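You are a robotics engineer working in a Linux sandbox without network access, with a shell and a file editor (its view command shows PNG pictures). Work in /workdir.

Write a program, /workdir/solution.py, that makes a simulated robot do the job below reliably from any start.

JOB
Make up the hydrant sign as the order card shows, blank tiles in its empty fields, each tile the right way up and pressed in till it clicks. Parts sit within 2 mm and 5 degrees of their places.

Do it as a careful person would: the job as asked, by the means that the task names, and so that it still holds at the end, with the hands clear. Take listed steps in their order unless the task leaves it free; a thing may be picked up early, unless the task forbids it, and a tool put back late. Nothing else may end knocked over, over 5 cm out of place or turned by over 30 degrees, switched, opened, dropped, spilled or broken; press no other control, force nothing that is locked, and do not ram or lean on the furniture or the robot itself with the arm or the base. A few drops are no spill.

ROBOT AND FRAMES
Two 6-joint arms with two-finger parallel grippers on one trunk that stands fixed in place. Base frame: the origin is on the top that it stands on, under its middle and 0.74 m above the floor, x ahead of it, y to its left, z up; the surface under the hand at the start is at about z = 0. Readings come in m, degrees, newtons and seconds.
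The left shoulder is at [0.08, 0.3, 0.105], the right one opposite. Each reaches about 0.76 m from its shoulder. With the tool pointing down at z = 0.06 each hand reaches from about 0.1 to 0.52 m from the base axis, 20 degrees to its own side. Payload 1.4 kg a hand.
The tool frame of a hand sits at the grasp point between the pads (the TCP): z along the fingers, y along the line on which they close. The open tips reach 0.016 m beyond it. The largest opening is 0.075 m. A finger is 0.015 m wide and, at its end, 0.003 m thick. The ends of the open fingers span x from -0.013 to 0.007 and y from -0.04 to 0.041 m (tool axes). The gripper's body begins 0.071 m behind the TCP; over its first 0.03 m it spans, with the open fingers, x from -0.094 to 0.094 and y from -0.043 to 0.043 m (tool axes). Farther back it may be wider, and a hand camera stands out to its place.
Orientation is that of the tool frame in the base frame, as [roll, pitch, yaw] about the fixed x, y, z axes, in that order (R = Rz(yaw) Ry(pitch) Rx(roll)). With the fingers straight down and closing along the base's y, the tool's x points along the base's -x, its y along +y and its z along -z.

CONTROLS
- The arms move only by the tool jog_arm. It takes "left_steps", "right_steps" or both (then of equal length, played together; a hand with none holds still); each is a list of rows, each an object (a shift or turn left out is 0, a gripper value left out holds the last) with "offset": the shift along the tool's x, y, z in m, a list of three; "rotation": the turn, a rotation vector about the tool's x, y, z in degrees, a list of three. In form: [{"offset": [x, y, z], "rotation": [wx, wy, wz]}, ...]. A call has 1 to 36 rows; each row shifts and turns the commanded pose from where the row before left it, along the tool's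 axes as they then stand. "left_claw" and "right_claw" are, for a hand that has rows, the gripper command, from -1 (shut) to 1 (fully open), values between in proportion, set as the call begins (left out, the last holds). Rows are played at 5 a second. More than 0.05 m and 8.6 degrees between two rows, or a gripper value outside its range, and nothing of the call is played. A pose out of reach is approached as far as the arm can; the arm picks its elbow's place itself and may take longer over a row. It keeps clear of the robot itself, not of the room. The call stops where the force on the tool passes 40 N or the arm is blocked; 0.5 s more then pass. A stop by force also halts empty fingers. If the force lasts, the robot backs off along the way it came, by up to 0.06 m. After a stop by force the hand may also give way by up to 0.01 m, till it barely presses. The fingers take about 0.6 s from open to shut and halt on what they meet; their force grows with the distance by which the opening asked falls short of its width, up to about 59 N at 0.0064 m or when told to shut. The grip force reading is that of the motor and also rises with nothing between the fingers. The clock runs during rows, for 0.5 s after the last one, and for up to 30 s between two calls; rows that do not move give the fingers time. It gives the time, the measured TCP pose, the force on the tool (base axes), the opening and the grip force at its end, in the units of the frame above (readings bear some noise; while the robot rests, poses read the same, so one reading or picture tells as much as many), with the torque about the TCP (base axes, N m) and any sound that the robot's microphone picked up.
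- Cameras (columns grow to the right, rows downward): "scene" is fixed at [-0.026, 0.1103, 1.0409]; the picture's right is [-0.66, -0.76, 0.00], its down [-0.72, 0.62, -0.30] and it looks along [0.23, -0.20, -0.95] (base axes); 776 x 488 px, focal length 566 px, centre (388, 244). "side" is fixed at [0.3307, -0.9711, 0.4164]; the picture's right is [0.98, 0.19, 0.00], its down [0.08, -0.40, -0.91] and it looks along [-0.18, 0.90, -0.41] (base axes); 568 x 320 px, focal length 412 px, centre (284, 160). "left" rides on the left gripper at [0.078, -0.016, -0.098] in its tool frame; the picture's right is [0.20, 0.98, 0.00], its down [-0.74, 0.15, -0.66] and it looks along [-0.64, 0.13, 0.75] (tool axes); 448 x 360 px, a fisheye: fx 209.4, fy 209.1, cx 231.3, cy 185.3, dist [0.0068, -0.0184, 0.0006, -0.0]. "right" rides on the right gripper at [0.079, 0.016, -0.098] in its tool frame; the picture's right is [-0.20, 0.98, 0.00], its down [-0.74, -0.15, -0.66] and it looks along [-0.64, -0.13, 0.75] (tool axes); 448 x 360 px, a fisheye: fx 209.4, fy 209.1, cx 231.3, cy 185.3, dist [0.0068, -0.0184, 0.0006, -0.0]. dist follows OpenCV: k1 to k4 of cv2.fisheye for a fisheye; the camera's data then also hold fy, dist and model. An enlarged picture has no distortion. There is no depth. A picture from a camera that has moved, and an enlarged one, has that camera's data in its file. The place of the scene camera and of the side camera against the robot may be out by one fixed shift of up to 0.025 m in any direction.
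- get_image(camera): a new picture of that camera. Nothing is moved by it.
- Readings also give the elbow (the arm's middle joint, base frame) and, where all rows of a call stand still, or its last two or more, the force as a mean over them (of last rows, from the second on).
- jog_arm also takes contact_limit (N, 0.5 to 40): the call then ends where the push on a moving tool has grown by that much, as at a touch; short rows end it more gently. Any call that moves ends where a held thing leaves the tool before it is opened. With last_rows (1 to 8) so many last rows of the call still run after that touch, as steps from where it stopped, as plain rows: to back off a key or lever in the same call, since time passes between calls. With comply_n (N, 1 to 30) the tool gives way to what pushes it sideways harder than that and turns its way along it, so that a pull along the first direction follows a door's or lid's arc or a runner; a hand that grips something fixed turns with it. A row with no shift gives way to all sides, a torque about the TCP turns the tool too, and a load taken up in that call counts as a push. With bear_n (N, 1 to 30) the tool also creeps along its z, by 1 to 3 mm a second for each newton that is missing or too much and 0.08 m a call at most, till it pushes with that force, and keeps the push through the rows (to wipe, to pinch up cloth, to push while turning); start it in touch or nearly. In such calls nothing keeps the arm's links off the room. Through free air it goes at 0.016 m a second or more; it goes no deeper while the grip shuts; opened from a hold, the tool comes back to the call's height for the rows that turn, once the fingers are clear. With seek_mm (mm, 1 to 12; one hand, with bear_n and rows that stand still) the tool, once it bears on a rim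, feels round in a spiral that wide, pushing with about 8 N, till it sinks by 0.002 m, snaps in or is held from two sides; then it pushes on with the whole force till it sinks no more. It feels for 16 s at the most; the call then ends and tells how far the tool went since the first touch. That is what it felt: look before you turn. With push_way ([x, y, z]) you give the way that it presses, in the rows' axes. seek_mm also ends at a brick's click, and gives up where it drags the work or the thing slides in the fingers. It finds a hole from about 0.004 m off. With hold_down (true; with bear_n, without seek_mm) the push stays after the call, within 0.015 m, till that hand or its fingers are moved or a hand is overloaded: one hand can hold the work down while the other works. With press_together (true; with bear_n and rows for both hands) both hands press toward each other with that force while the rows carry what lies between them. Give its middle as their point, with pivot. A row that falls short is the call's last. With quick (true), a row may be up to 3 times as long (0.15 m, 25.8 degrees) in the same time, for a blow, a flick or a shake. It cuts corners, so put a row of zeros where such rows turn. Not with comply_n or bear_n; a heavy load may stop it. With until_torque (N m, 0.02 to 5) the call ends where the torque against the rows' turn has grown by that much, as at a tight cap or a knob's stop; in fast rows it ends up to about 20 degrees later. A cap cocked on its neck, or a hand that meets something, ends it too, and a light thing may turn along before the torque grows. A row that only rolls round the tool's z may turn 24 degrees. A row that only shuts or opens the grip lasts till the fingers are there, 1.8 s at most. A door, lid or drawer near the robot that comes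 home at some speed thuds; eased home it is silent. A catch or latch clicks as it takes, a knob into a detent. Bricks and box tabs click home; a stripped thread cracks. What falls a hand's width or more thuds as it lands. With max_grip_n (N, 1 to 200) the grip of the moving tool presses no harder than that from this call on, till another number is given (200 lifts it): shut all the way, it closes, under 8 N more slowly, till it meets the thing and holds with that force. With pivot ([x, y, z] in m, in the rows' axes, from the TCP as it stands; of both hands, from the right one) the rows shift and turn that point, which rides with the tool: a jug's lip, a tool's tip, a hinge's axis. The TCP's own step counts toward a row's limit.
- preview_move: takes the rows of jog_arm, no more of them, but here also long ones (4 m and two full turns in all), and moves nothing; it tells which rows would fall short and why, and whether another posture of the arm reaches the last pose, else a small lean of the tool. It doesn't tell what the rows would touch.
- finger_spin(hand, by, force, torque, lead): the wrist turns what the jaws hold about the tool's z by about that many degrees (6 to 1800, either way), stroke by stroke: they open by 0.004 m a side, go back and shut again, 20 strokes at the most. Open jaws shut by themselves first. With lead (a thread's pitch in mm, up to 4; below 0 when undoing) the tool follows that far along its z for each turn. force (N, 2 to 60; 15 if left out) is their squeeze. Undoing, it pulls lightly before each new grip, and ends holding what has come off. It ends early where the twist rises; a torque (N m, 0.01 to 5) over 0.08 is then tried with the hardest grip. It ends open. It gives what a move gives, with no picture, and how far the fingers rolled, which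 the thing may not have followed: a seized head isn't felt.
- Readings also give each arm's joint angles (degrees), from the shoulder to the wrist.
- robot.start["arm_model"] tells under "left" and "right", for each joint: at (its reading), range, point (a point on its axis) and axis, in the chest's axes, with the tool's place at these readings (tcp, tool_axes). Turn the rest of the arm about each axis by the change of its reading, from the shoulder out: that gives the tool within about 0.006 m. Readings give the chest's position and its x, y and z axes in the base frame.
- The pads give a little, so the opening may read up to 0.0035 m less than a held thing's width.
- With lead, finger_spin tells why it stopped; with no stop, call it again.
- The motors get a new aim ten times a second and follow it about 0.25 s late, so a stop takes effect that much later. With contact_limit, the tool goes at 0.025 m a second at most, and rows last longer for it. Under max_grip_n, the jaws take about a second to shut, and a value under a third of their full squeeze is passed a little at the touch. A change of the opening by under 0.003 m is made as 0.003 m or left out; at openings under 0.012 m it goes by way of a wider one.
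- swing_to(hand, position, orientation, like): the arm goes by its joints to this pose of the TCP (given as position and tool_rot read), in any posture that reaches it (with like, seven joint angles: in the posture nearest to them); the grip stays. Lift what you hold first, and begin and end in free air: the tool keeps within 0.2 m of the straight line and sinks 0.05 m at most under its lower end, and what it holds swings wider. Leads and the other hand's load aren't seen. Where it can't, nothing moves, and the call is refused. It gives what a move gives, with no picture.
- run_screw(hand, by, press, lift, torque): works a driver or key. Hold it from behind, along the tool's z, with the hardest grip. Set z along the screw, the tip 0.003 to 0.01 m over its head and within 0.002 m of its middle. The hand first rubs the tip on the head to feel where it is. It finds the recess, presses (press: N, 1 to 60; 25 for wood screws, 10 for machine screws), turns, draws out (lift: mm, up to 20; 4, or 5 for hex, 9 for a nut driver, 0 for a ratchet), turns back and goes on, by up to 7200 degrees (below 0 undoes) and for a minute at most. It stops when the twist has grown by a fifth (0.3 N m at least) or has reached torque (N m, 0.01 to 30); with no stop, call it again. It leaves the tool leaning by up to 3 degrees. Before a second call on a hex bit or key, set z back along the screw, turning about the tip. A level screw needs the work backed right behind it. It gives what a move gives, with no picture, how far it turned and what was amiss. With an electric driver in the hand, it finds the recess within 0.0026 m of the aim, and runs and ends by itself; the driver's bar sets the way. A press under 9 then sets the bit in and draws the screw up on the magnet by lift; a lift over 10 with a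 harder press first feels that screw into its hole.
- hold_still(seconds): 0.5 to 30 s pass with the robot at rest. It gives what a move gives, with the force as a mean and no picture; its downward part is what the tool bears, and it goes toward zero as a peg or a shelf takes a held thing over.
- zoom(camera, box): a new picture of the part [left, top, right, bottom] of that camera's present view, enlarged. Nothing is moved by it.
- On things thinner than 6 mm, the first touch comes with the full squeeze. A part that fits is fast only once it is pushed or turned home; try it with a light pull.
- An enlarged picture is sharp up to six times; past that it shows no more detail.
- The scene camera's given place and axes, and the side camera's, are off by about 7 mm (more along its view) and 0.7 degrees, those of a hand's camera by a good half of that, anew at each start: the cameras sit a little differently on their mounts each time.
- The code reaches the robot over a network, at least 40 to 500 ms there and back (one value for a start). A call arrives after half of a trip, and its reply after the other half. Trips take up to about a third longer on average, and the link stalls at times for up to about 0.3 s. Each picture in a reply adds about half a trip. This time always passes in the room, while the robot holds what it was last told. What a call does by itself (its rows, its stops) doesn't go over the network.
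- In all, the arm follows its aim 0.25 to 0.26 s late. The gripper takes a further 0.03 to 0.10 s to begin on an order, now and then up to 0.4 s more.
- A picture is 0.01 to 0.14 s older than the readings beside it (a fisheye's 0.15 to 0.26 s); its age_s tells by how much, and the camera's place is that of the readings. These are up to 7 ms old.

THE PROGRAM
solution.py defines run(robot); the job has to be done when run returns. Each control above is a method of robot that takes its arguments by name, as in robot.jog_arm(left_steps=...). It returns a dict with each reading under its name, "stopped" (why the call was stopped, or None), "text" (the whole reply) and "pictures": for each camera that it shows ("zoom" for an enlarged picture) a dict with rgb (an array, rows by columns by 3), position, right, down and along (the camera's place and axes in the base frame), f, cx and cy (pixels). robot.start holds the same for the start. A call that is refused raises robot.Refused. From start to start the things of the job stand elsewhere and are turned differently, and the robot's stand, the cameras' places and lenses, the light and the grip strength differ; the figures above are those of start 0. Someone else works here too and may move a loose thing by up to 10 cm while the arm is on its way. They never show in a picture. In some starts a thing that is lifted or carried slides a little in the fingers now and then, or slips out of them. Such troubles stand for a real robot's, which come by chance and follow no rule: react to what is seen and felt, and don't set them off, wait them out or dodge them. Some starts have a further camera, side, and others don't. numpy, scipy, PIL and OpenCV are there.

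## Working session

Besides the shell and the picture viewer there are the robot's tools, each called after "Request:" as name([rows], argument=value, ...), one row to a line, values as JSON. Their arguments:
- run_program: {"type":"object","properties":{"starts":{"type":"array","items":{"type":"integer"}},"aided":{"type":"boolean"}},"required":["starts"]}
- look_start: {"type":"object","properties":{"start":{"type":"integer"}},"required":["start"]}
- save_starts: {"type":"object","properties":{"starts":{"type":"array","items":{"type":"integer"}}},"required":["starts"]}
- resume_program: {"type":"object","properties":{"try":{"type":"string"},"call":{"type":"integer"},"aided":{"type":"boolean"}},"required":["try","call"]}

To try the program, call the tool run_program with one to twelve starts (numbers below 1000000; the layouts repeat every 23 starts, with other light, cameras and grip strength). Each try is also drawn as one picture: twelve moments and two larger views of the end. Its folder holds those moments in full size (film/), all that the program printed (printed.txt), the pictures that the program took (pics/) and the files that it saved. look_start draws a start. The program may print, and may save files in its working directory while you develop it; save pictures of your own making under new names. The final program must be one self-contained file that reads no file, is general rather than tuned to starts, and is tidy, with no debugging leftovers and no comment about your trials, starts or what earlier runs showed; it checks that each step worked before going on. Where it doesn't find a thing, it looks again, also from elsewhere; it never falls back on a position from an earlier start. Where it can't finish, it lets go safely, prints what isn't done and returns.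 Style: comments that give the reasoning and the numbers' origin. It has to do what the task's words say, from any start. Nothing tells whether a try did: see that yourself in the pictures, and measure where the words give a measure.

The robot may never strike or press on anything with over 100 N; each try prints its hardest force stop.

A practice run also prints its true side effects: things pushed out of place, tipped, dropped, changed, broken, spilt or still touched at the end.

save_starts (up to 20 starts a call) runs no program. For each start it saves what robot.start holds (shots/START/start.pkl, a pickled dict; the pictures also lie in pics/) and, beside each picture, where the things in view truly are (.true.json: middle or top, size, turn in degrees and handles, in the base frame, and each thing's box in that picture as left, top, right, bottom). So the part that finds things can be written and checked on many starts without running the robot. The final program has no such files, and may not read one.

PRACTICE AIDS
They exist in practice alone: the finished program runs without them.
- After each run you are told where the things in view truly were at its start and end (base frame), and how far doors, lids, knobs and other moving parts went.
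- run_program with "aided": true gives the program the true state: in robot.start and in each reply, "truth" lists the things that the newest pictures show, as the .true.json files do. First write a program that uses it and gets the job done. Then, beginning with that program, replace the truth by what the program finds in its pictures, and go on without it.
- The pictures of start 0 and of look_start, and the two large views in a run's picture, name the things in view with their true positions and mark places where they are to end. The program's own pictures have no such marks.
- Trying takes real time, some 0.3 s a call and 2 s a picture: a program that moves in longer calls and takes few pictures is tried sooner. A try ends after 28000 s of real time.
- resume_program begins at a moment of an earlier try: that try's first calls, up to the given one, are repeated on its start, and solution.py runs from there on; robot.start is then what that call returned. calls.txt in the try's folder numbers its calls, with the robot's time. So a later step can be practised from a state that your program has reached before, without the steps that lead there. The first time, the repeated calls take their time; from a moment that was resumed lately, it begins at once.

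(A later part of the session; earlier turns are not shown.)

```bash
cd /workdir && ls && wc -l src/*.py && ls runs | tail -20 && ls dev
```

```text
dev
pics
runs
shots
solution.py
src
src_019
src_021
src_024
src_028
start0
view
    45 src/00_head.py
    81 src/10_geom.py
   420 src/20_vision.py
   270 src/30_arm.py
   467 src/40_job.py
   224 src/50_handle.py
   342 src/60_plan.py
  1849 total
026_start10
026_start11
026_start16
026_start2
026_start20
026_start9
027_start3
027_start4
027_start5
027_start7
028_start49
028_start50
028_start51
028_start53
028_start54
028_start58
029_start51
030_start51
031_start51
032_start58
__pycache__
a1.py
a2.py
a3.py
build.py
crop.py
dist.py
dry.py
ed.py
env.py
est.py
est2.py
fit.py
flat.py
hold.py
hooks.py
kin.py
lib.py
ls.py
m1.py
m2.py
mont.py
rep.py
replay.py
res.sh
rnd.py
sol.py
t1.py
t10.py
t11.py
t2.py
t20.py
t21.py
t22.py
t23.py
t24.py
t25.py
t26.py
t27.py
t28.py
t29.py
t3.py
t30.py
t31.py
t32.py
t33.py
t4.py
t5.py
t7.py
t8.py
t9.py
tips.py
x1.py
x2.py
x3.py
x4.py
x5.py
x6.py
x7.py
xall.py
xc.py
xcramp.py
xdrag.py
xdrop.py
xprep.py
xres.py
```

```bash
cd /workdir && cat src/00_head.py src/10_geom.py src/30_arm.py
```

```text
"""Make up a hydrant sign from loose tiles as its order card shows."""
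from contextlib import contextmanager, suppress
from functools import cache
from itertools import cycle, islice, product

import cv2
import numpy as np
from scipy.ndimage import binary_fill_holes, gaussian_filter1d
from scipy.optimize import least_squares, linear_sum_assignment, linprog
from scipy.spatial.transform import Rotation

# ---------------------------------------------------------------------------
# The parts. Sizes are measured in enlarged pictures of them.
# ---------------------------------------------------------------------------
SIGN = (250.0, 200.0)
WHITE = (214.0, 164.0)
SIGN_HEIGHT = 16.3
THICK = 9.0
ROUNDING = 0.6
PLAY = 0.5
PROUD = 5.0
WIDE, NARROW, NUMBER = (25.0, 38.0), (12.0, 38.0), (50.0, 24.0)
EDGEWISE = {(THICK, max(size), min(size)): size for size in (WIDE, NARROW, NUMBER)}  # the same, standing on a long side
FIELDS = [(x, 56.0, WIDE) for x in (-86.4, -49.4, -22.0, 5.4)] + [(72.0, 60.0, NUMBER)] + [
    (x + dx, y, size) for x, y in ((-53.8, -3.0), (53.8, -3.0), (0.0, -55.0))
    for dx, size in ((-34.6, WIDE), (-7.2, WIDE), (13.7, NARROW), (34.6, WIDE))]
TABLE = -SIGN_HEIGHT
CARD_SCALE = 1.224
CARD_BOARD = (-210.0, 210.0, -131.0, 171.0)
HOLDER = (292.0, 208.0)
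STAND = [(HOLDER, -10.3), ((282.0, 62.0), 0.0), (SIGN, 0.0)]
RECESS = 2.9

# ---------------------------------------------------------------------------
# The hand
# ---------------------------------------------------------------------------
FOOT_PLATE = (72.0, 200.0), 20.0
TIPS = 16.0
OPENING = 75.0
TIP_CORNERS = np.array([(7.0, side * 38.7, TIPS - 1.8) for side in (-1, 1)])
STIFFNESS = np.array([80.0, 80.0, 80.0, 10.0, 10.0, 10.0])
STICTION = np.array([0.5, 0.9, 0.8, 0.6, 0.3, 0.5])
TRAVEL = 28.0
CRAMPED = 150.0
GRIP = 4.7


# ---------------------------------------------------------------------------
# Poses are 4 x 4 matrices, lengths in mm.
# ---------------------------------------------------------------------------
def pose(turn=np.eye(3), place=(0, 0, 0)):
    T = np.eye(4)
    T[:3, :3], T[:3, 3] = turn, place
    return T


def shift(x=0.0, y=0.0, z=0.0):
    return pose(place=(x, y, z))


def turn_by(vector):
    """The rotation matrix of a rotation vector in degrees."""
    return cv2.Rodrigues(np.radians(np.asarray(vector, float)))[0]


def turn_of(T):
    """The rotation vector of a pose in degrees."""
    return Rotation.from_matrix(T[:3, :3]).as_rotvec(degrees=True)


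def level(x, y, z, yaw=0.0):
    return pose(turn_by((0, 0, yaw)), (x, y, z))


def yaw_of(T):
    return np.degrees(np.arctan2(T[1, 0], T[0, 0]))


def tilt_of(T):
    return np.degrees(np.arccos(np.clip(T[2, 2], -1, 1)))


def twist(six):
    return pose(turn_by(six[3:]), six[:3])


def untwist(T):
    return np.r_[T[:3, 3], turn_of(T)]


def inverse(T):
    return pose(T[:3, :3].T, -T[:3, :3].T @ T[:3, 3])


def carry(T, points):
    return np.asarray(points, float) @ T[:3, :3].T + T[:3, 3]


def norm(vector):
    return float(np.linalg.norm(vector))


def height_of(size):
    """A size has a third number only if that is not a tile's thickness."""
    return size[2] if len(size) > 2 else THICK


def box_corners(size, top=0.0):
    """The corners of a tile; its frame lies in the middle of its upper face."""
    return np.array([(x * size[0] / 2, y * size[1] / 2, z) for z in (top, top - height_of(size))
                     for x, y in ((-1, 1), (1, 1), (1, -1), (-1, -1))])


def rectangle_distance(points, size):
    """How far points lie outside a rectangle round the origin; negative inside."""
    beyond = np.abs(points[..., :2]) - np.array(size[:2]) / 2
    return np.linalg.norm(np.maximum(beyond, 0), axis=-1) + np.minimum(beyond.max(-1), 0)


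def lying(size, place):
    """The pose of a tile on the table, right under or over a given one."""
    return level(*place[:2, 3], TABLE + height_of(size), yaw_of(place))


HALF_TURN = level(0, 0, 0, 180)
POINT_DOWN = np.diag([1.0, -1.0, -1.0, 1.0])


# ---------------------------------------------------------------------------
# The arms
# ---------------------------------------------------------------------------
class Trouble(Exception):
    """A step did not work out."""


def finger_points(opening, side):
    """The outer shape of a finger as (x, thickness, height over its tip), from pictures of its side."""
    shape = np.array([(7, 3, 0), (0, 3, 0), (-8, 3, 0), (7, 0, 0), (-8, 0, 0), (-12, 4, 4), (-17, 6, 10), (7, 11, 25),
                      (-28, 10, 22), (-52, 20, 40), (-94, 28, 50), (7, 30, 60), (-45, 30, 60), (-94, 30, 90)], float)
    return np.c_[shape[:, 0], side * (opening / 2 + shape[:, 1]), TIPS - shape[:, 2]]


def find_tip_corners(picture, brightest, mount, shade):
    """The pixels of the open fingers' front corners; `brightest` shows them dark on a light ground."""
    view, corners, half = inverse(mount), [], 32
    for corner in TIP_CORNERS:
        here, beside, beyond = picture.pixels(view, corner + np.array([(0, 0, 0), (0, 1, 0), (0, 0, 1)]))
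        out = (beside - here)[::-1] * (-1, 1) / norm(beside - here)
        out *= np.sign(out @ (beyond - here))
        patch = cv2.getRectSubPix(brightest, (2 * half + 1,) * 2, tuple(here))
        patch = cv2.resize(patch, None, fx=5, fy=5, interpolation=cv2.INTER_CUBIC)
        dark = patch < np.interp(shade, (0, 1), np.percentile(patch, (3, 70)))
        _, labels, stats, _ = cv2.connectedComponentsWithStats(dark.astype(np.uint8))
        finger = np.argwhere(labels == 1 + stats[1:, cv2.CC_STAT_AREA].argmax())[:, ::-1]
        finger = (finger - 2) / 5 - half
        reach = finger @ out
        end = finger[reach > reach.max() - 1.5].mean(0)
        corners.append(here + end + out * (reach.max() - end @ out))
    return np.array(corners)


def row_between(start, end):
    step = untwist(inverse(start) @ end)
    return {"offset": (step[:3] / 1000).tolist(), "rotation": step[3:].tolist()}


class Arm:
    """One arm. Poses are those of the true tool in the sign's frame, angles are the motors' readings."""

    TURNING = [0, 1, 3, 4, 5, 6]  # the third of the seven joints in the readings is fixed
    TABLE_BOX = [90, 5, 370, 230]  # of the hand's camera: as much as can be enlarged without great distortion
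    WIDE_BOX = [130, 30, 330, 200]  # the fingertips and all below the camera
    SIGN_BOX = [100, 25, 360, 255]  # enough of the sign's print to fix its distance, over any field
    NEAR_BOX = [160, 105, 300, 245]  # what is between the fingers, and 40 mm round it

    def __init__(self, robot, name):
        self.robot, self.name, self.reply = robot, name, robot.start
        model = robot.start["arm_model"][name]
        chest = pose(np.array(robot.start["chest axes"]).T, 1000 * np.array(robot.start["chest position"]))
        self.at, self.limits = (np.array(model[key])[self.TURNING] for key in ("at", "range"))
        self.points = carry(chest, 1000 * np.array(model["point"])[self.TURNING])
        axes = np.array(model["axis"])[self.TURNING] @ chest[:3, :3].T
        self.axes = axes / np.linalg.norm(axes, axis=1, keepdims=True)
        self.home = chest @ pose(Rotation.from_matrix(np.array(model["tool_axes"]).T).as_matrix(),
                                 1000 * np.array(model["tcp"]))
        self.lens = Picture(robot.start["pictures"][name])
        self.given_mount = self.mount = inverse(self.read_pose()) @ self.lens.camera
        self.offsets = np.zeros(6)  # true angles less readings
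        self.sign = np.eye(4)  # the sign in the base frame, as this arm finds it
        self.sightings, self.tips = [], None
        self.aim = self.angles()
        self.lags = 0.6 * np.array([-STICTION, STICTION])  # how far each joint trails, going down and going up
        self.heard = ""

    # -- kinematics --
    def chain(self, angles):
        """The tool in the base frame, and each joint's axis and a point on it."""
        T, axes, points = np.eye(4), [], []
        for axis, point, change in zip(self.axes, self.points, angles - self.at):
            axes.append(T[:3, :3] @ axis)
            points.append(carry(T, point))
            turn = turn_by(axis * change)
            T = T @ pose(turn, point - turn @ point)
        return T @ self.home, np.array(axes), np.array(points)

    def converge(self, goal, angles):
        """The angles near the given ones that put the model's tool on a pose in the base frame."""
        lever = 200.0  # weighs turns against shifts
        for _ in range(25):
            T, axes, points = self.chain(angles)
            miss = np.r_[goal[:3, 3] - T[:3, 3], lever * np.radians(turn_of(goal @ inverse(T)))]
            if norm(miss) < 0.01:
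                return angles
            rates = np.c_[np.cross(axes, T[:3, 3] - points), lever * axes]
            step = np.degrees(np.linalg.solve(rates @ rates.T + 10 * np.eye(6), rates @ miss))
            angles = angles + step * min(1, 25 / np.abs(step).max())
        return None

    def solve(self, tool, margin=2.0):
        """The readings for a tool pose, or None if a joint would be within `margin` of its end."""
        goal = self.sign @ tool
        wrist = carry(goal, (-44, 0, 0)) - self.points[0]  # the roll axis runs 44 mm beside the fingers
        angles = np.array([self.axes[0, 2] * np.degrees(np.arctan2(wrist[1], wrist[0])), 10, 100, 70, 90, 0])
        T, axes, _ = self.chain(angles)
        angles[5] = turn_of(goal @ inverse(T)) @ axes[5]
        angles = self.converge(goal, angles)
        if angles is None:
            return None
        angles = (angles - self.offsets + 180) % 360 - 180
        inside = (angles >= self.limits[:, 0] + margin) & (angles <= self.limits[:, 1] - margin)
        return angles if inside.all() and angles[2] > 20 else None  # a stretched elbow cannot steer

    def reach(self, tool):
        """The readings for a tool pose. Far out the wrist does not bend enough, so there the fingers point a little outward."""
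        axis = np.cross(self.outward(tool, 1)[:3, 3] - tool[:3, 3], (0, 0, 1))
        for lean in range(13):
            angles = self.solve(pose(turn_by(lean * axis) @ tool[:3, :3], tool[:3, 3]), margin=0.5)
            if angles is not None:
                return angles
        raise Trouble(f"a move leaves the reach of the {self.name} arm")

    def tool(self, angles=None):
        return inverse(self.sign) @ self.chain((self.angles() if angles is None else angles) + self.offsets)[0]

    def foot(self):
        """Where the arm stands."""
        return carry(inverse(self.sign), self.points[0])

    def outward(self, tool, by):
        """A tool pose moved away from the arm's foot."""
        way = (tool[:3, 3] - self.foot()) * (1, 1, 0)
        return pose(place=by * way / norm(way)) @ tool

    def radius(self, tool):
        return norm((tool[:3, 3] - self.foot())[:2])

    def lifted(self, tool, by=None):
        """A tool pose so much higher, or else high enough to travel.

        Beside the arm's foot it also lies farther out, or the rising hand would meet the shoulder. That
        begins only at a tile's height: a finger that passes a tile aslant rolls it over.
        """
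        by = max(TRAVEL + TIPS - tool[2, 3], 0) if by is None else by
        return self.outward(shift(z=by) @ tool, 0.6 * max(by - THICK, 0) if self.radius(tool) < CRAMPED else 0)

    def leaning(self, angles, force, point):
        """How far beyond `angles` the soft joints must aim to push with a force (N) at a point."""
        _, axes, points = self.chain(angles + self.offsets)
        torques = np.cross(axes, carry(self.sign, point) - points) @ (self.sign[:3, :3] @ force) / 1000
        return np.degrees(torques / STIFFNESS)

    # -- readings --
    def read_pose(self):
        turn = Rotation.from_euler("xyz", self.reply[self.name + "_tool_rot"], degrees=True).as_matrix()
        return pose(turn, 1000 * np.array(self.reply[self.name + "_position"]))

    def angles(self, read=None):
        """The joint readings, refined by the pose's reading, which has more digits."""
        coarse = np.array(self.reply[self.name + "_joint angles"])[self.TURNING]
        fine = self.converge(self.read_pose() if read is None else read, coarse)
        return coarse if fine is None else fine

    def opening(self):
        return 1000 * self.reply[self.name + "_width"]

    def force(self):
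        reading = self.reply.get(self.name + "_mean force", self.reply[self.name + "_wrist_force"])
        return np.array(reading) @ self.sign[:3, :3]

    # -- moves --
    def swing(self, angles):
        """A move by the joints. Unlike rows it names its end outright, so it also clears their drift."""
        T = self.chain(angles)[0]
        try:
            self.reply = self.robot.swing_to(
                hand=self.name, position=(T[:3, 3] / 1000).tolist(), like=np.insert(angles, 2, 0).tolist(),
                orientation=Rotation.from_matrix(T[:3, :3]).as_euler("xyz", degrees=True).tolist())
        except self.robot.Refused as refusal:
            raise Trouble(f"the {self.name} arm cannot swing there: {refusal}") from refusal
        self.aim = np.array(angles, float)

    def rows(self, path):
        """The rows along a list of angles, split where a step is longer than a row may be."""
        rows, before = [], self.aim
        for angles in path:
            step = untwist(inverse(self.chain(before)[0]) @ self.chain(angles)[0])
            count = int(max(norm(step[:3]) / 40, norm(step[3:]) / 8)) + 1
            poses = [self.chain(part)[0] for part in np.linspace(before, angles, count + 1)]
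            rows += [row_between(start, end) for start, end in zip(poses, poses[1:])]
            before = angles
        return rows

    def play(self, path, opening=None):
        """Aim at each of the angles in turn, a fifth of a second each."""
        rows = self.rows(path)
        claw = {} if opening is None else {self.name + "_claw": float(np.clip(2 * opening / OPENING - 1, -1, 1))}
        for first in range(0, len(rows), 36):
            self.reply = self.robot.jog_arm(**{self.name + "_steps": rows[first:first + 36]}, **claw)
            self.heard += str(self.reply.get("heard") or "")
            if self.reply["stopped"] or "out of reach" in self.reply["text"]:
                dbg('SHORT', self.reply["text"][:400])  #DBG
                self.aim = self.angles()
                with suppress(Trouble):  # close to its body the robot refuses every swing
                    self.swing(self.aim)
                return False
        self.aim = np.array(path[-1], float)
        return True

    def allows(self, way, descent):
        """Whether the robot would play a way and a descent to the end; it alone knows where the arm meets its body."""
        poses = [self.chain(angles)[0] for angles in [self.aim] + way[::-(len(way) // 30 + 1)][::-1] + descent]
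        rows = [row_between(start, end) for start, end in zip(poses, poses[1:])]
        return "fall short" not in self.robot.preview_move(**{self.name + "_steps": rows})["text"]

    def wait(self, rows, opening=None):
        self.play([self.aim] * rows, opening)

    def creep(self, goal, opening=None):
        """Go to a posture close by, each joint aiming beyond it by as much as its friction holds it back."""
        now = self.angles()
        move, joints = goal - now, np.arange(6)
        way = (move > 0).astype(int)
        lag = self.lags[way, joints] * (np.abs(move) > 0.08)
        count = int(np.clip(np.abs(move)[:3].max() / 0.4, 2, 12))
        if not self.play(list(np.linspace(now, goal, count + 1)[1:] + lag) + [goal + lag] * 2, opening):
            raise Trouble(f"the {self.name} arm was stopped short of its aim")
        trailing = np.clip(self.aim - self.angles(), -1.5 * STICTION, 1.5 * STICTION)
        self.lags[way, joints] += 0.4 * (trailing - lag) * (np.abs(move) > 0.5)
        dbg('creep', now, 'move', goal - now, 'used', lag, 'lag', self.aim - self.angles(), 'miss', untwist(inverse(self.tool(goal)) @ self.tool()))  #DBG

    def straight(self, start, end, step):
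        """The angles along a straight line between two tool poses, `step` mm apart."""
        count = int(norm(end[:3, 3] - start[:3, 3]) / step) + 1
        turn, path = turn_of(end @ inverse(start)), []
        for share in np.arange(1, count + 1) / count:
            place = start[:3, 3] + share * (end[:3, 3] - start[:3, 3])
            path.append(self.reach(pose(turn_by(share * turn) @ start[:3, :3], place)))
        return path

    # -- the hand's camera --
    def look(self, box):
        """An enlarged picture, the readings it was taken at, and the view of the sign that these predict."""
        picture = Picture(self.robot.zoom(camera=self.name, box=box)["pictures"]["zoom"])
        angles = self.angles(picture.camera @ inverse(self.given_mount))
        return picture, angles, inverse(self.tool(angles) @ self.mount)

    def fingers(self):
        """The fingers' ends, their roots and the racks between them, as bodies that hide things in the camera's picture."""
        bodies = [np.array(list(product((-94, 4), (-45, 45), (-60, -75))))]
        for side, part in product((-1, 1), (slice(0, 9), slice(7, 14))):
            outer = finger_points(self.opening(), side)[part]
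            bodies.append(np.r_[outer, outer * (1, 0, 1) + (0, side * self.opening() / 2, 0)])
        return [(inverse(self.mount), corners) for corners in bodies]

    def calibrate(self):
        """Fit the joints' offsets, the camera's mount and the sign's place to all that was seen of them."""
        def unpack(values):
            return np.r_[0, values[:5]], self.given_mount @ twist(values[5:11]), level(*values[11:])

        def misses(values):
            offsets, mount, sign = unpack(values)
            # The usual sizes of the errors, from the robot's description, keep unseen ones near zero.
            terms = [values[:11] / (1, 1, 4, 1.5, 1, 4, 4, 4, 0.4, 0.4, 0.4), [(values[13] - SIGN_HEIGHT) / 5]]
            for angles, view in self.sightings:
                by_joints, by_sight = self.chain(angles + offsets)[0], sign @ inverse(mount @ view)
                terms.append(untwist(inverse(by_sight) @ by_joints) / (0.6, 0.6, 0.6, 0.15, 0.15, 0.15))
            if self.tips is not None:
                picture, pixels = self.tips
                terms.append((picture.pixels(inverse(mount), TIP_CORNERS) - pixels).ravel() / 0.15)
            return np.concatenate(terms)

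        start = np.r_[self.offsets[1:], untwist(inverse(self.given_mount) @ self.mount), self.sign[:3, 3], yaw_of(self.sign)]
        fit = least_squares(misses, start, diff_step=1e-4, x_scale=1.0, jac=lambda values: np.array(
            [misses(values + 0.01 * unit) - misses(values) for unit in np.eye(len(values))]).T / 0.01, max_nfev=12)
        self.offsets, self.mount, self.sign = unpack(fit.x)
        dbg(self.name, 'cal', fit.x, 'rms', np.sqrt(np.mean(fit.fun ** 2)))  #DBG
```

```bash
cd /workdir && cat src/40_job.py
```

```text
# ---------------------------------------------------------------------------
# The job
# ---------------------------------------------------------------------------
FOLDED = np.array([0.0, 0.0, 100.0, 80.0, 90.0, 0.0])  # hand down, 0.25 m from the shoulder and 0.15 m up
ASIDE = np.r_[-70.0, FOLDED[1:]]  # the same, swung outward: clear of the scene camera's sight of the sign
PARKED = np.array([-120.0, 10.0, 95.0, 75.0, 90.0, 0.0])  # outward and back, clear of the scene camera's sight


def pointing_down(x, y, tips, yaw):
    """The tool with its fingertips at a height and its camera toward a yaw."""
    return level(x, y, tips + TIPS, yaw) @ POINT_DOWN


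FINGER_GAP = 5.5
BACK = 3.5
ELBOW_ROOM = 210.0
ASTRAY = 30.0
POISED = 18.0
REFUSALS = 20


class Grip:
    """A way to hold a tile, with the camera toward a yaw in the tile's frame.

    Close to the robot's body the hand has to come askew, and leaning away from its camera's side.
    """

    def __init__(self, size, yaw, skew=0, lean=0):
        self.yaw, self.plain = yaw, yaw % 180 == skew == 0 and abs(lean) < 15
        self.width = size[0] if yaw % 180 else size[1]
        # The fingers are 15 mm wide; askew, they meet the tile with their edges.
        self.widest = (self.width + 15 * abs(np.sin(np.radians(skew)))) / np.cos(np.radians(skew))
        self.opening = self.widest + 2 * (FINGER_GAP if self.plain else FINGER_GAP + 2)
        hand = shift(z=abs(lean) / 14) @ pose(turn_by((0, -lean, 0))) @ pointing_down(0, 0, 0, 0)
        # Only a tile that goes into its recess needs the fingertips at an exact height over its foot.
        height, self.leeway = (GRIP, 1.2) if self.plain else (2.8, 2.0)
        self.tool = level(0, 0, height - THICK, yaw + skew) @ hand
        self.squaring = level(0, 0, 0, -skew)  # undoes the turn that the shutting fingers give the tile


class Roll(Grip):
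    """A grip by a tile's ends, to swing it toward the camera's side so far that it falls on to its next face."""

    def __init__(self, size, yaw):
        self.size, across = size, min(size[:2])
        # Two fifths of the way from its tipping point to a quarter turn. That is 78 degrees at most: just what
        # the table leaves between the rack behind the fingers (26) and the camera before them (52).
        self.angle = 36 + 0.6 * np.degrees(np.arctan2(across, height_of(size)))
        super().__init__(size, yaw, 0, self.angle / 3)
        # Held near the edge that comes up, the tile lifts the camera farther off the table.
        self.tool = pose(place=turn_by((0, 0, yaw))[:, 0] * (3.5 - across / 2)) @ self.tool

    def swung(self, place):
        """The pose of the tile when it is swung, with its lowest edge on the table at a place."""
        swung = place @ pose(turn_by(self.angle * turn_by((0, 0, self.yaw))[:, 1]))
        return shift(z=TABLE - carry(swung, box_corners(self.size))[:, 2].min()) @ swung


class Rake:
    """The shut fingertips over a point of the table: rolled, and leaning so that they point toward the arm's foot."""

    opening = 0.0

    def __init__(self, height, outward, roll, lean):
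        hand = level(0, 0, height + abs(lean) / 14, np.degrees(np.arctan2(outward[1], outward[0])))
        self.tool = hand @ pose(turn_by((0, lean, 0))) @ pointing_down(0, 0, 0, 180 + roll)


def grips_for(size):
    """All grips, the plainest first. Askew, the fingers would miss the ends of a long tile."""
    return [Grip(size, yaw, skew, lean) for skew in (0, 15, -15, 28, -28, 38, -38, 47, -47) for lean in (0, 15, -22, 25)
            for yaw in (0, 180, 90, 270) if abs(skew) <= 25 * (size[1] / size[0]) ** (1 if yaw % 180 else -1)]


def seat(field):
    """The pose of a field's tile when it is home."""
    return shift(*FIELDS[field][:2], PROUD)


def touching(field, other):
    """Whether only a rib lies between two fields."""
    return 0 <= other < len(FIELDS) and 0 <= field < len(FIELDS) and norm(np.subtract(FIELDS[field][:2], FIELDS[other][:2])) < 30


def tipped(field, way, back, depth, share=1.0):
    """A tile with its corner toward `way` lowest, `back` short of the recess's corner and `depth` in it."""
    x, y, size = FIELDS[field]
    corner = np.r_[way * size / 2, -THICK]
    slopes = np.degrees(2.2 / np.array(size)) * way * share
    tilt = turn_by((-slopes[1], slopes[0], 0))
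    return pose(tilt, np.r_[(x, y) + corner[:2] - way * back, -depth] - tilt @ corner)


def pointing_at(place, target):
    """The tool at a place with its fingers toward a target and its camera above them."""
    way = np.subtract(target, place)
    return (level(*place, np.degrees(np.arctan2(way[1], way[0])) + 180) @ POINT_DOWN
            @ pose(turn_by((0, -np.degrees(np.arccos(-way[2] / norm(way))), 0))))


class Job:
    def __init__(self, robot):
        self.robot = robot
        self.arms = [Arm(robot, name) for name in ("left", "right")]
        self.working = None  # the arm that is out of its parking place
        self.scene = self.scene_view = self.base = self.card = self.order = None
        self.before = None  # the scene camera's picture of the holder when all was last in order there
        self.loose = []  # the tiles on the table
        self.patches = []  # what is white on the table but fits no tile
        self.filled = set()  # the fields that hold their tile
        self.carried = None  # the tile in the working hand, its pose in the tool's frame, and the grip's yaw
        self.last = None  # the tile that was last taken up and has not been set
        self.lost = []  # where tiles have slipped from the fingers
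        self.swung = None  # the pose in which a tile was last let go to roll it over
        self.strokes = 0  # how often a hand has raked
        self.reached = {}  # for each field, the ways in which the arms get to it
        self.failed = []  # the grips that did not work out

    # -- keeping clear --
    def blocks(self):
        """The holder, the sign and the tiles in it, each as the pose of its top and its size."""
        return [(shift(z=top), size) for size, top in STAND] + [(seat(field), FIELDS[field][2]) for field in self.filled]

    def heights(self, points):
        """How high the table, the holder or the sign is under some points."""
        heights = np.full(len(points), TABLE)
        hollows = [(shift(x, y, -RECESS), np.add(size, PLAY)) for field, (x, y, size) in enumerate(FIELDS) if field not in self.filled]
        for top, size in self.blocks() + hollows:
            heights[rectangle_distance(points - top[:3, 3], size) < 0] = top[2, 3]
        return heights

    def clearance(self, arm, angles, opening, tiles=()):
        """The least distance in mm of the hand from the card, the sign, the mast and the given tiles."""
        tool = arm.tool(angles)
        body = [(x, y, z) for x in (-94, 0) for y in (-52, 0, 52) for z in (-75, -115)]
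        camera = [(x, y, z) for x in (70, 98) for y in (-30, 30) for z in (-85, -120)]
        points = carry(tool, np.r_[finger_points(opening, -1), finger_points(opening, 1), body, camera])
        wrist = carry(inverse(arm.sign), arm.chain(angles + arm.offsets)[2][3:])
        radii = np.r_[np.zeros(len(points)), 50, 50, 40]
        points = np.r_[points, wrist]
        plates = [(self.base @ shift(*other.points[0, :2], FOOT_PLATE[1]), FOOT_PLATE[0]) for other in self.arms]
        gaps = []
        for top, size in self.blocks() + plates + [(tile.place, tile.size) for tile in tiles]:
            local = carry(inverse(top), points)
            gaps.append(np.maximum(rectangle_distance(local, size), local[:, 2]))
        posts = [(self.base[:2, 3], 35)] + [(other.foot()[:2], 70) for other in self.arms if other is not arm]
        gaps += [np.linalg.norm(points[:, :2] - middle, axis=1) - radius for middle, radius in posts]
        if self.card is not None:  # the card with its stand fills all that lies behind its board
            left, right, bottom, top = CARD_BOARD
            x, y, z = carry(inverse(self.card), points).T
            gaps.append(np.max([z, left - x, x - right, y - top], axis=0) - 6)
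        return float((np.min(gaps, axis=0) - radii).min())

    def sweep(self, arm, start, end):
        """From one posture to another by the joints, but with the fingertips' height changing evenly."""
        heights = [arm.tool(angles)[2, 3] for angles in (start, end)]
        count = int(np.max(np.abs(end - start) / (5, 5, 6, 6, 6, 7))) + 1
        path = []
        for share in np.arange(1, count + 1) / count:
            angles = start + share * (end - start)
            tool = arm.tool(angles)
            levelled = arm.solve(shift(z=np.interp(share, (0, 1), heights) - tool[2, 3]) @ tool, margin=0)
            path.append(angles if levelled is None else levelled)
        return path

    def route(self, arm, goal, opening):
        """A way to a posture over all that lies on the table, round the card, the mast and the arm's own foot."""
        def stop(angles):
            tool = arm.lifted(arm.tool(angles))
            return arm.reach(arm.outward(tool, max(-drawn_in, room - arm.radius(tool))))

        tool = arm.tool(arm.aim)
        lift = arm.straight(tool, arm.lifted(tool), 10) if tool[2, 3] < TRAVEL + TIPS - 5 else [arm.aim]
        width = max(arm.opening(), opening or 0)
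        ample = min(12, self.clearance(arm, lift[-1], width) - 3, self.clearance(arm, goal, width) - 3)
        best, way = ample - 9, None  # if no way is ample, the widest does that leaves a quarter of that room
        for room, swivel, drawn_in in product((ELBOW_ROOM, CRAMPED), (0, -15, 15, -35), (0, 40, 80, 130, 200)):
            with suppress(Trouble):
                first, last, detour = stop(lift[-1]), stop(goal), np.r_[swivel, np.zeros(5)]
                stops = [lift[-1], first, first + detour, last + detour, last, goal]
                path = [angles for start, end in zip(stops, stops[1:]) if norm(end - start) > 0.5
                        for angles in self.sweep(arm, start, end)]
                least = min((self.clearance(arm, angles, width) for angles in path), default=ample)
                if least > best:
                    best, way = least, lift + path
            if best >= ample:
                break
        if way is None:
            raise Trouble(f"no clear way for the {arm.name} arm")
        return way

    def travel(self, arm, goal, opening=None):
        self.call_up(arm)
        if not arm.play(self.route(arm, goal, opening), opening):
            if arm.radius(arm.tool()) < CRAMPED:  # get out of the corner, or the next way ends there too
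                arm.play([arm.reach(arm.outward(arm.tool(), 15))] * 2)
            raise Trouble(f"the {arm.name} arm was stopped on its way")
        arm.swing(goal)

    def call_up(self, arm):
        """Only one arm is over the table at a time, so the two never meet."""
        if self.working is not arm:
            self.park()
            arm.swing(ASIDE)
            self.working = arm

    def park(self):
        arm = self.working
        if arm is not None:
            self.travel(arm, ASIDE)
            arm.swing(PARKED)
            self.working = None

    # -- the sign, the card and the tiles from afar --
    def scene_zoom(self, box):
        return Picture(self.robot.zoom(camera="scene", box=box)["pictures"]["zoom"])

    def find_sign(self):
        """Find the sign with the scene camera or else with a hand's. From here on its middle is the origin of all places."""
        def lying(picture):
            return [picture.camera @ view for view in framed_fields(picture) if tilt_of(picture.camera @ view) < 15]

        self.scene = Picture(self.robot.get_image(camera="scene")["pictures"]["scene"])
        signs = lying(self.scene)
        for arm, swivel in product(self.arms, (25, 55)):
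            if not signs:
                for angles in (ASIDE, FOLDED, np.r_[swivel, 0, 100, 50, 90, 0]):  # the fingers 30 degrees forward
                    arm.swing(angles)
                signs = [level(*sign[:2, 3], SIGN_HEIGHT, yaw_of(sign)) for sign in lying(arm.look(arm.TABLE_BOX)[0])]
                for angles in (FOLDED, ASIDE, PARKED):
                    arm.swing(angles)
        if not signs:
            raise Trouble("the sign is not to be seen")
        guess = inverse(self.scene.camera) @ signs[0]
        picture = self.scene_zoom(self.scene.box_round(guess, box_corners(np.add(SIGN, 40))))
        self.scene_view, agreement = search_sign(picture, [guess @ level(0, 0, 0, yaw) for yaw in (0, -4, 4)])
        if agreement < 0.6:
            raise Trouble("the sign does not have the expected fields")
        sign = self.scene.camera @ self.scene_view
        dbg('sign', agreement, untwist(sign), untwist(signs[0]))  #DBG
        for arm in self.arms:
            # The camera's place is out by some centimetres, but the sign's height is known.
            arm.sign = level(*sign[:2, 3], SIGN_HEIGHT, yaw_of(sign))
        self.find_base()

    def find_base(self):
        """The robot's base frame, from where the two arms find their feet."""
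        found, given = np.array([arm.foot() for arm in self.arms]), np.array([arm.points[0] for arm in self.arms])
        yaws = [np.degrees(np.arctan2(*(feet[0] - feet[1])[1::-1])) for feet in (found, given)]
        self.base = level(*found.mean(0), yaws[0] - yaws[1]) @ shift(*-given.mean(0))

    def glance(self):
        """A picture of the holder with nothing in the way."""
        self.park()
        picture = self.scene_zoom(self.scene.box_round(self.scene_view, box_corners(np.add(HOLDER, 90))))
        overlay('glance', picture)  #DBG
        return picture

    def read_card(self, picture, world, enlarge):
        """Take the order from a picture that shows the card's whole frame. Returns whether it does."""
        for view in framed_fields(picture):
            if tilt_of(inverse(world) @ view) < 25:
                continue
            close = enlarge(view)
            view, agreement = fit_edges(close, view, lambda eye: PRINT_EDGES, (5, 3, 2), np.full(6, 100.0))
            dbg('card', agreement); overlay('card', close, (view, PRINT_EDGES))  #DBG
            if agreement > 0.9:
                self.order = [read_ink(close, view @ shift(x, y), size) for x, y, size in FIELDS]
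                # The card's drawing is larger than the sign, so it is farther off than it seems.
                self.card = inverse(world) @ pose(view[:3, :3], CARD_SCALE * view[:3, 3])
                dbg('card at', untwist(self.card))  #DBG
                return True
        return False

    def find_card(self):
        """Read the card with the scene camera or, where that does not see all of it, with a hand's."""
        frame = box_corners(SIGN)[:4]
        self.park()
        if self.read_card(self.scene, self.scene_view, lambda view: self.scene_zoom(self.scene.box_round(view, frame))):
            return
        for aside in (0, -100, 100):
            for arm in sorted(self.arms, key=lambda arm: abs(arm.foot()[0])):
                # From above the sign's near edge, with the fingers pointing at where a card behind it stands.
                angles = arm.solve(pointing_at((np.clip(arm.foot()[0], -80, 80), -70, 230), (aside, 240, 150)))
                if angles is None:
                    continue
                self.travel(arm, FOLDED)
                arm.swing(angles)
                arm.wait(1)
                picture, _, world = arm.look([90, 10, 370, 190])
                overlay('cardwide', picture)  #DBG
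                found = self.read_card(picture, world, lambda view: arm.look(arm.lens.box_round(view, frame))[0])
                arm.swing(FOLDED)
                if found:
                    return
        raise Trouble("the order card is not to be seen whole")

    def survey(self):
        """Find the loose tiles with the scene camera, in overlapping enlarged pictures."""
        self.park()
        tiles, self.patches = [], []
        size = np.array([self.scene.width, self.scene.height])
        for corner in [(x, y) for x in (0, 0.3, 0.6) for y in (0, 0.3, 0.6)]:
            box = np.r_[size * corner, size * np.add(corner, 0.4)].astype(int)
            ground = self.scene.on_plane(self.scene_view @ shift(z=TABLE), box[[0, 1, 2, 1, 2, 3, 0, 3]].reshape(4, 2))
            reach = carry(self.base, [(0, -750, 0), (620, 750, 0)])  # what either hand can get to
            low = np.maximum(ground[:, :2].min(0), reach[:, :2].min(0))
            high = np.minimum(ground[:, :2].max(0), reach[:, :2].max(0))
            if (high - low).min() < 60:
                continue
            picture = self.scene_zoom(box.tolist())
            found, patches = find_tiles(picture, self.scene_view, (low + high) / 2, 2 * ((high - low) // 2),
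                                        picture.cover(self.standing(self.scene_view) + self.links(self.scene_view)))
            overlay('survey', picture, *[(self.scene_view @ t.place, tile_edges(t.size)) for t in found])  #DBG
            tiles += found
            self.patches += patches
        # Of a tile that still lies where it did, what a close look told is kept.
        self.loose = [old for old in self.loose if (old.visited or old.face_down) and any(
            old.distance(tile) < 12 and abs(np.sin(np.radians(yaw_of(old.place) - yaw_of(tile.place)))) < 0.25 for tile in tiles)]
        self.note(tiles, 12)
        dbg('survey', [(t.size, t.place[:2, 3].round(), round(t.agreement, 2)) for t in self.patches + [t for t in self.loose if t.upset()]])  #DBG

    def note(self, tiles, apart):
        """Add those tiles to the loose ones that lie so far apart from them. Returns the new ones."""
        known = len(self.loose)
        for tile in sorted(tiles, key=lambda tile: -tile.agreement):
            if all(tile.distance(other) > apart for other in self.loose):
                self.loose.append(tile)
        return self.loose[known:]

    def inspect(self, tiles):
        """While any tile is missing, read the print of these from close by."""
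        for tile in tiles:
            if self.missing() and not tile.visited:
                for grip, arm in product(grips_for(tile.size), self.by_turn()):
                    if self.can_grip(arm, tile, tile.place, grip, -4) and self.rehearse(arm, tile.place, grip):
                        dbg('INSPECT', arm.name, tile.size, untwist(tile.place))  #DBG
                        with suppress(Trouble):
                            self.behold(arm, tile, grip)
                        break

    def search(self):
        """Look for missing tiles with the hands' cameras: among those with an unclear print, then all over the table."""
        self.inspect([tile for tile in self.loose if self.unclear(tile)])
        # Five ways out from each arm's foot, and the hand 0.18 and 0.33 m out: the pictures overlap.
        for arm, swivel, bend in product(self.by_turn(), (-75, -40, -5, 30, 65), ((22, 74, 82), (-15, 110, 85))):
            angles = np.r_[swivel, bend, FOLDED[4:]]
            if self.missing() and self.clearance(arm, angles, OPENING) > 20:
                self.travel(arm, angles, OPENING)
                arm.wait(1)
                picture, _, world = arm.look(arm.TABLE_BOX)
                middle = picture.on_plane(world @ shift(z=TABLE), [(picture.width / 2, picture.height / 2)])[0]
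                found, _ = find_tiles(picture, world, middle, (440, 440), picture.cover(arm.fingers() + self.standing(world), 4))
                overlay('search', picture, *[(world @ t.place, tile_edges(t.size)) for t in found])  #DBG
                self.inspect(self.note(found, ASTRAY))
        self.inspect(self.loose)

    def standing(self, world):
        """The sign and the card as bodies in a picture: their white is no tile."""
        bodies = [(world, box_corners((*SIGN, PROUD), PROUD))]
        if self.card is not None:
            left, right, bottom, top = CARD_BOARD
            bodies.append((world @ self.card, np.array([(x, y, 0) for x in (left, right) for y in (bottom, top)])))
        return bodies

    def links(self, world):
        """The upper arms and forearms as bodies in a picture: they are white as well."""
        cube = np.array(list(product((-36, 36), repeat=3)))
        joints = [(world @ inverse(arm.sign), arm.chain(arm.aim + arm.offsets)[2]) for arm in self.arms]
        return [(view, np.r_[points[k] + cube, points[k + 1] + cube]) for view, points in joints for k in (1, 2)]

    def fields_for(self, tile):
        """The fields that a tile belongs in, each with the turn that sets it the right way up."""
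        if tile.doubts >= 2 or tile.upset():
            return []
        distances = {(field, turn): ink_distance(self.order[field], ink)
                     for field in range(len(FIELDS)) if FIELDS[field][2] == tile.size
                     for turn, ink in ((0, tile.ink), (180, tile.ink[::-1, ::-1].copy()))}
        limit = min(min(distances.values()) + 0.05, SAME_INK)
        fits = [fit for fit, distance in distances.items() if distance < limit]
        # H and 0 read the same upside down, but like all characters they are printed 0.2 mm above the middle.
        return [(field, turn) for field, turn in fits
                if (field, 180 - turn) not in fits or tile.rise * (90 - turn) >= 0]

    def unclear(self, tile):
        return tile.doubts >= 2 or not (tile.upset() or self.fields_for(tile))

    # -- getting to know an arm --
    def viewpoints(self, arm):
        """Tool poses over the sign and, for an arm that does not reach it, some that look at it from afar."""
        side = np.sign(arm.foot()[0])
        outward = 90 - 90 * side  # a camera at this yaw is on the arm's own side
        for x, y, tips, turn in ((30, -10, 55, 45), (30, -10, 45, 90), (60, 40, 30, 0), (-10, 40, 30, 0), (-60, -50, 30, 0),
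                                 (60, -50, 30, 0), (20, -20, 35, -35), (30, 0, 30, 130), (80, 0, 30, 45), (50, -30, 30, 20)):
            yield pointing_down(side * x, y, tips, outward - side * turn)
        for out, height, spin in ((420, 110, 0), (470, 70, 30), (470, 70, -30), (350, 120, 0), (500, 60, 0), (420, 80, 40),
                                  (420, 80, -40)):
            place = np.r_[arm.foot()[:2] * (1 - out / norm(arm.foot()[:2])), height]
            # The camera sees between the fingertips at 32 degrees to the fingers.
            yield pointing_at(place, (0, 0, 0)) @ level(0, 0, 0, spin) @ pose(turn_by((0, 32, 0)))

    def acquaint(self, arm):
        """Look at the empty sign from several postures: that tells where hand and camera truly are."""
        pictures = []
        for tool in self.viewpoints(arm):
            angles = arm.solve(tool)
            if len(arm.sightings) >= 6 or angles is None or self.clearance(arm, angles, OPENING) < 12:
                continue
            self.travel(arm, angles, OPENING)
            arm.wait(1)
            picture, angles, view = arm.look(arm.WIDE_BOX)
            pictures.append(picture)
            if arm.sightings:
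                view, agreement = fit_edges(picture, view, sign_edges(), (12, 6, 3, 2), np.full(6, 100.0),
                                            picture.cover(arm.fingers(), 10))
            if not arm.sightings or agreement < 0.7:  # most of the error is in the wrist's pitch
                view, agreement = search_sign(picture, [
                    inverse(arm.tool(angles + (0, 0, 0, pitch, 0, 0)) @ arm.mount) @ level(0, 0, z, yaw)
                    for pitch in (-6, -3, 0, 3, 6) for z in (-8, 0, 8) for yaw in (-3, 0, 3)])
            dbg(arm.name, 'sight', agreement, angles); overlay('cal', picture, (view, sign_edges()))  #DBG
            if agreement > 0.7:
                arm.sightings.append((angles, view))
                arm.calibrate()
        if len(arm.sightings) >= 3:
            arm.tips = pictures[0], self.find_tips(arm, pictures)
            arm.calibrate()
            keep('tips_' + arm.name, (pictures[0].__dict__, np.max([p.rgb[..., 0] for p in pictures], axis=0).astype(np.float32), arm.tips[1], arm.mount, arm.given_mount))  #DBG

    def find_tips(self, arm, pictures):
        """The pixels of the open fingers' front corners.

        A recess or the T behind a fingertip looks like a part of it. So the hand moves about till each
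        has been seen twice against a light ground: the outline then no longer depends on how it is taken.
        """
        middle = arm.tool(arm.aim)
        for count in range(20):
            # In red, all of the sign is lighter than the fingers.
            second, brightest = np.sort([picture.rgb[..., 0] for picture in pictures], axis=0)[-2:].astype(np.float32)
            corners = [find_tip_corners(pictures[0], image, arm.mount, shade)
                       for image, shade in ((brightest, 0.5), (brightest, 0.35), (brightest, 0.65), (second, 0.5))]
            dbg('tips', len(pictures), np.ptp(corners, axis=0).ravel(), corners[0].ravel())  #DBG
            if np.ptp(corners, axis=0).max() < 2:
                break
            # Steps of the golden angle along a spiral spread the places evenly, out to a tile's length.
            angles = arm.solve(pose(place=turn_by((0, 0, 137.5 * count))[:, 0] * (12 + 1.4 * count)) @ middle)
            if angles is not None and self.clearance(arm, angles, OPENING) > 12:
                arm.play([angles] * 2)
                pictures.append(arm.look(arm.WIDE_BOX)[0])
        return corners[0]

    def prepare(self):
        for arm in self.arms:
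            arm.swing(FOLDED)
            arm.swing(ASIDE)
            arm.swing(PARKED)
        self.find_sign()
        self.find_card()
        for arm in self.arms:
            self.acquaint(arm)
        self.find_base()
        self.find_card()  # a hand that is not yet known misplaces it by some centimetres
        self.survey()
        self.before = self.glance()
        dbg('loose', len(self.loose), self.missing())  #DBG
        self.search()
```

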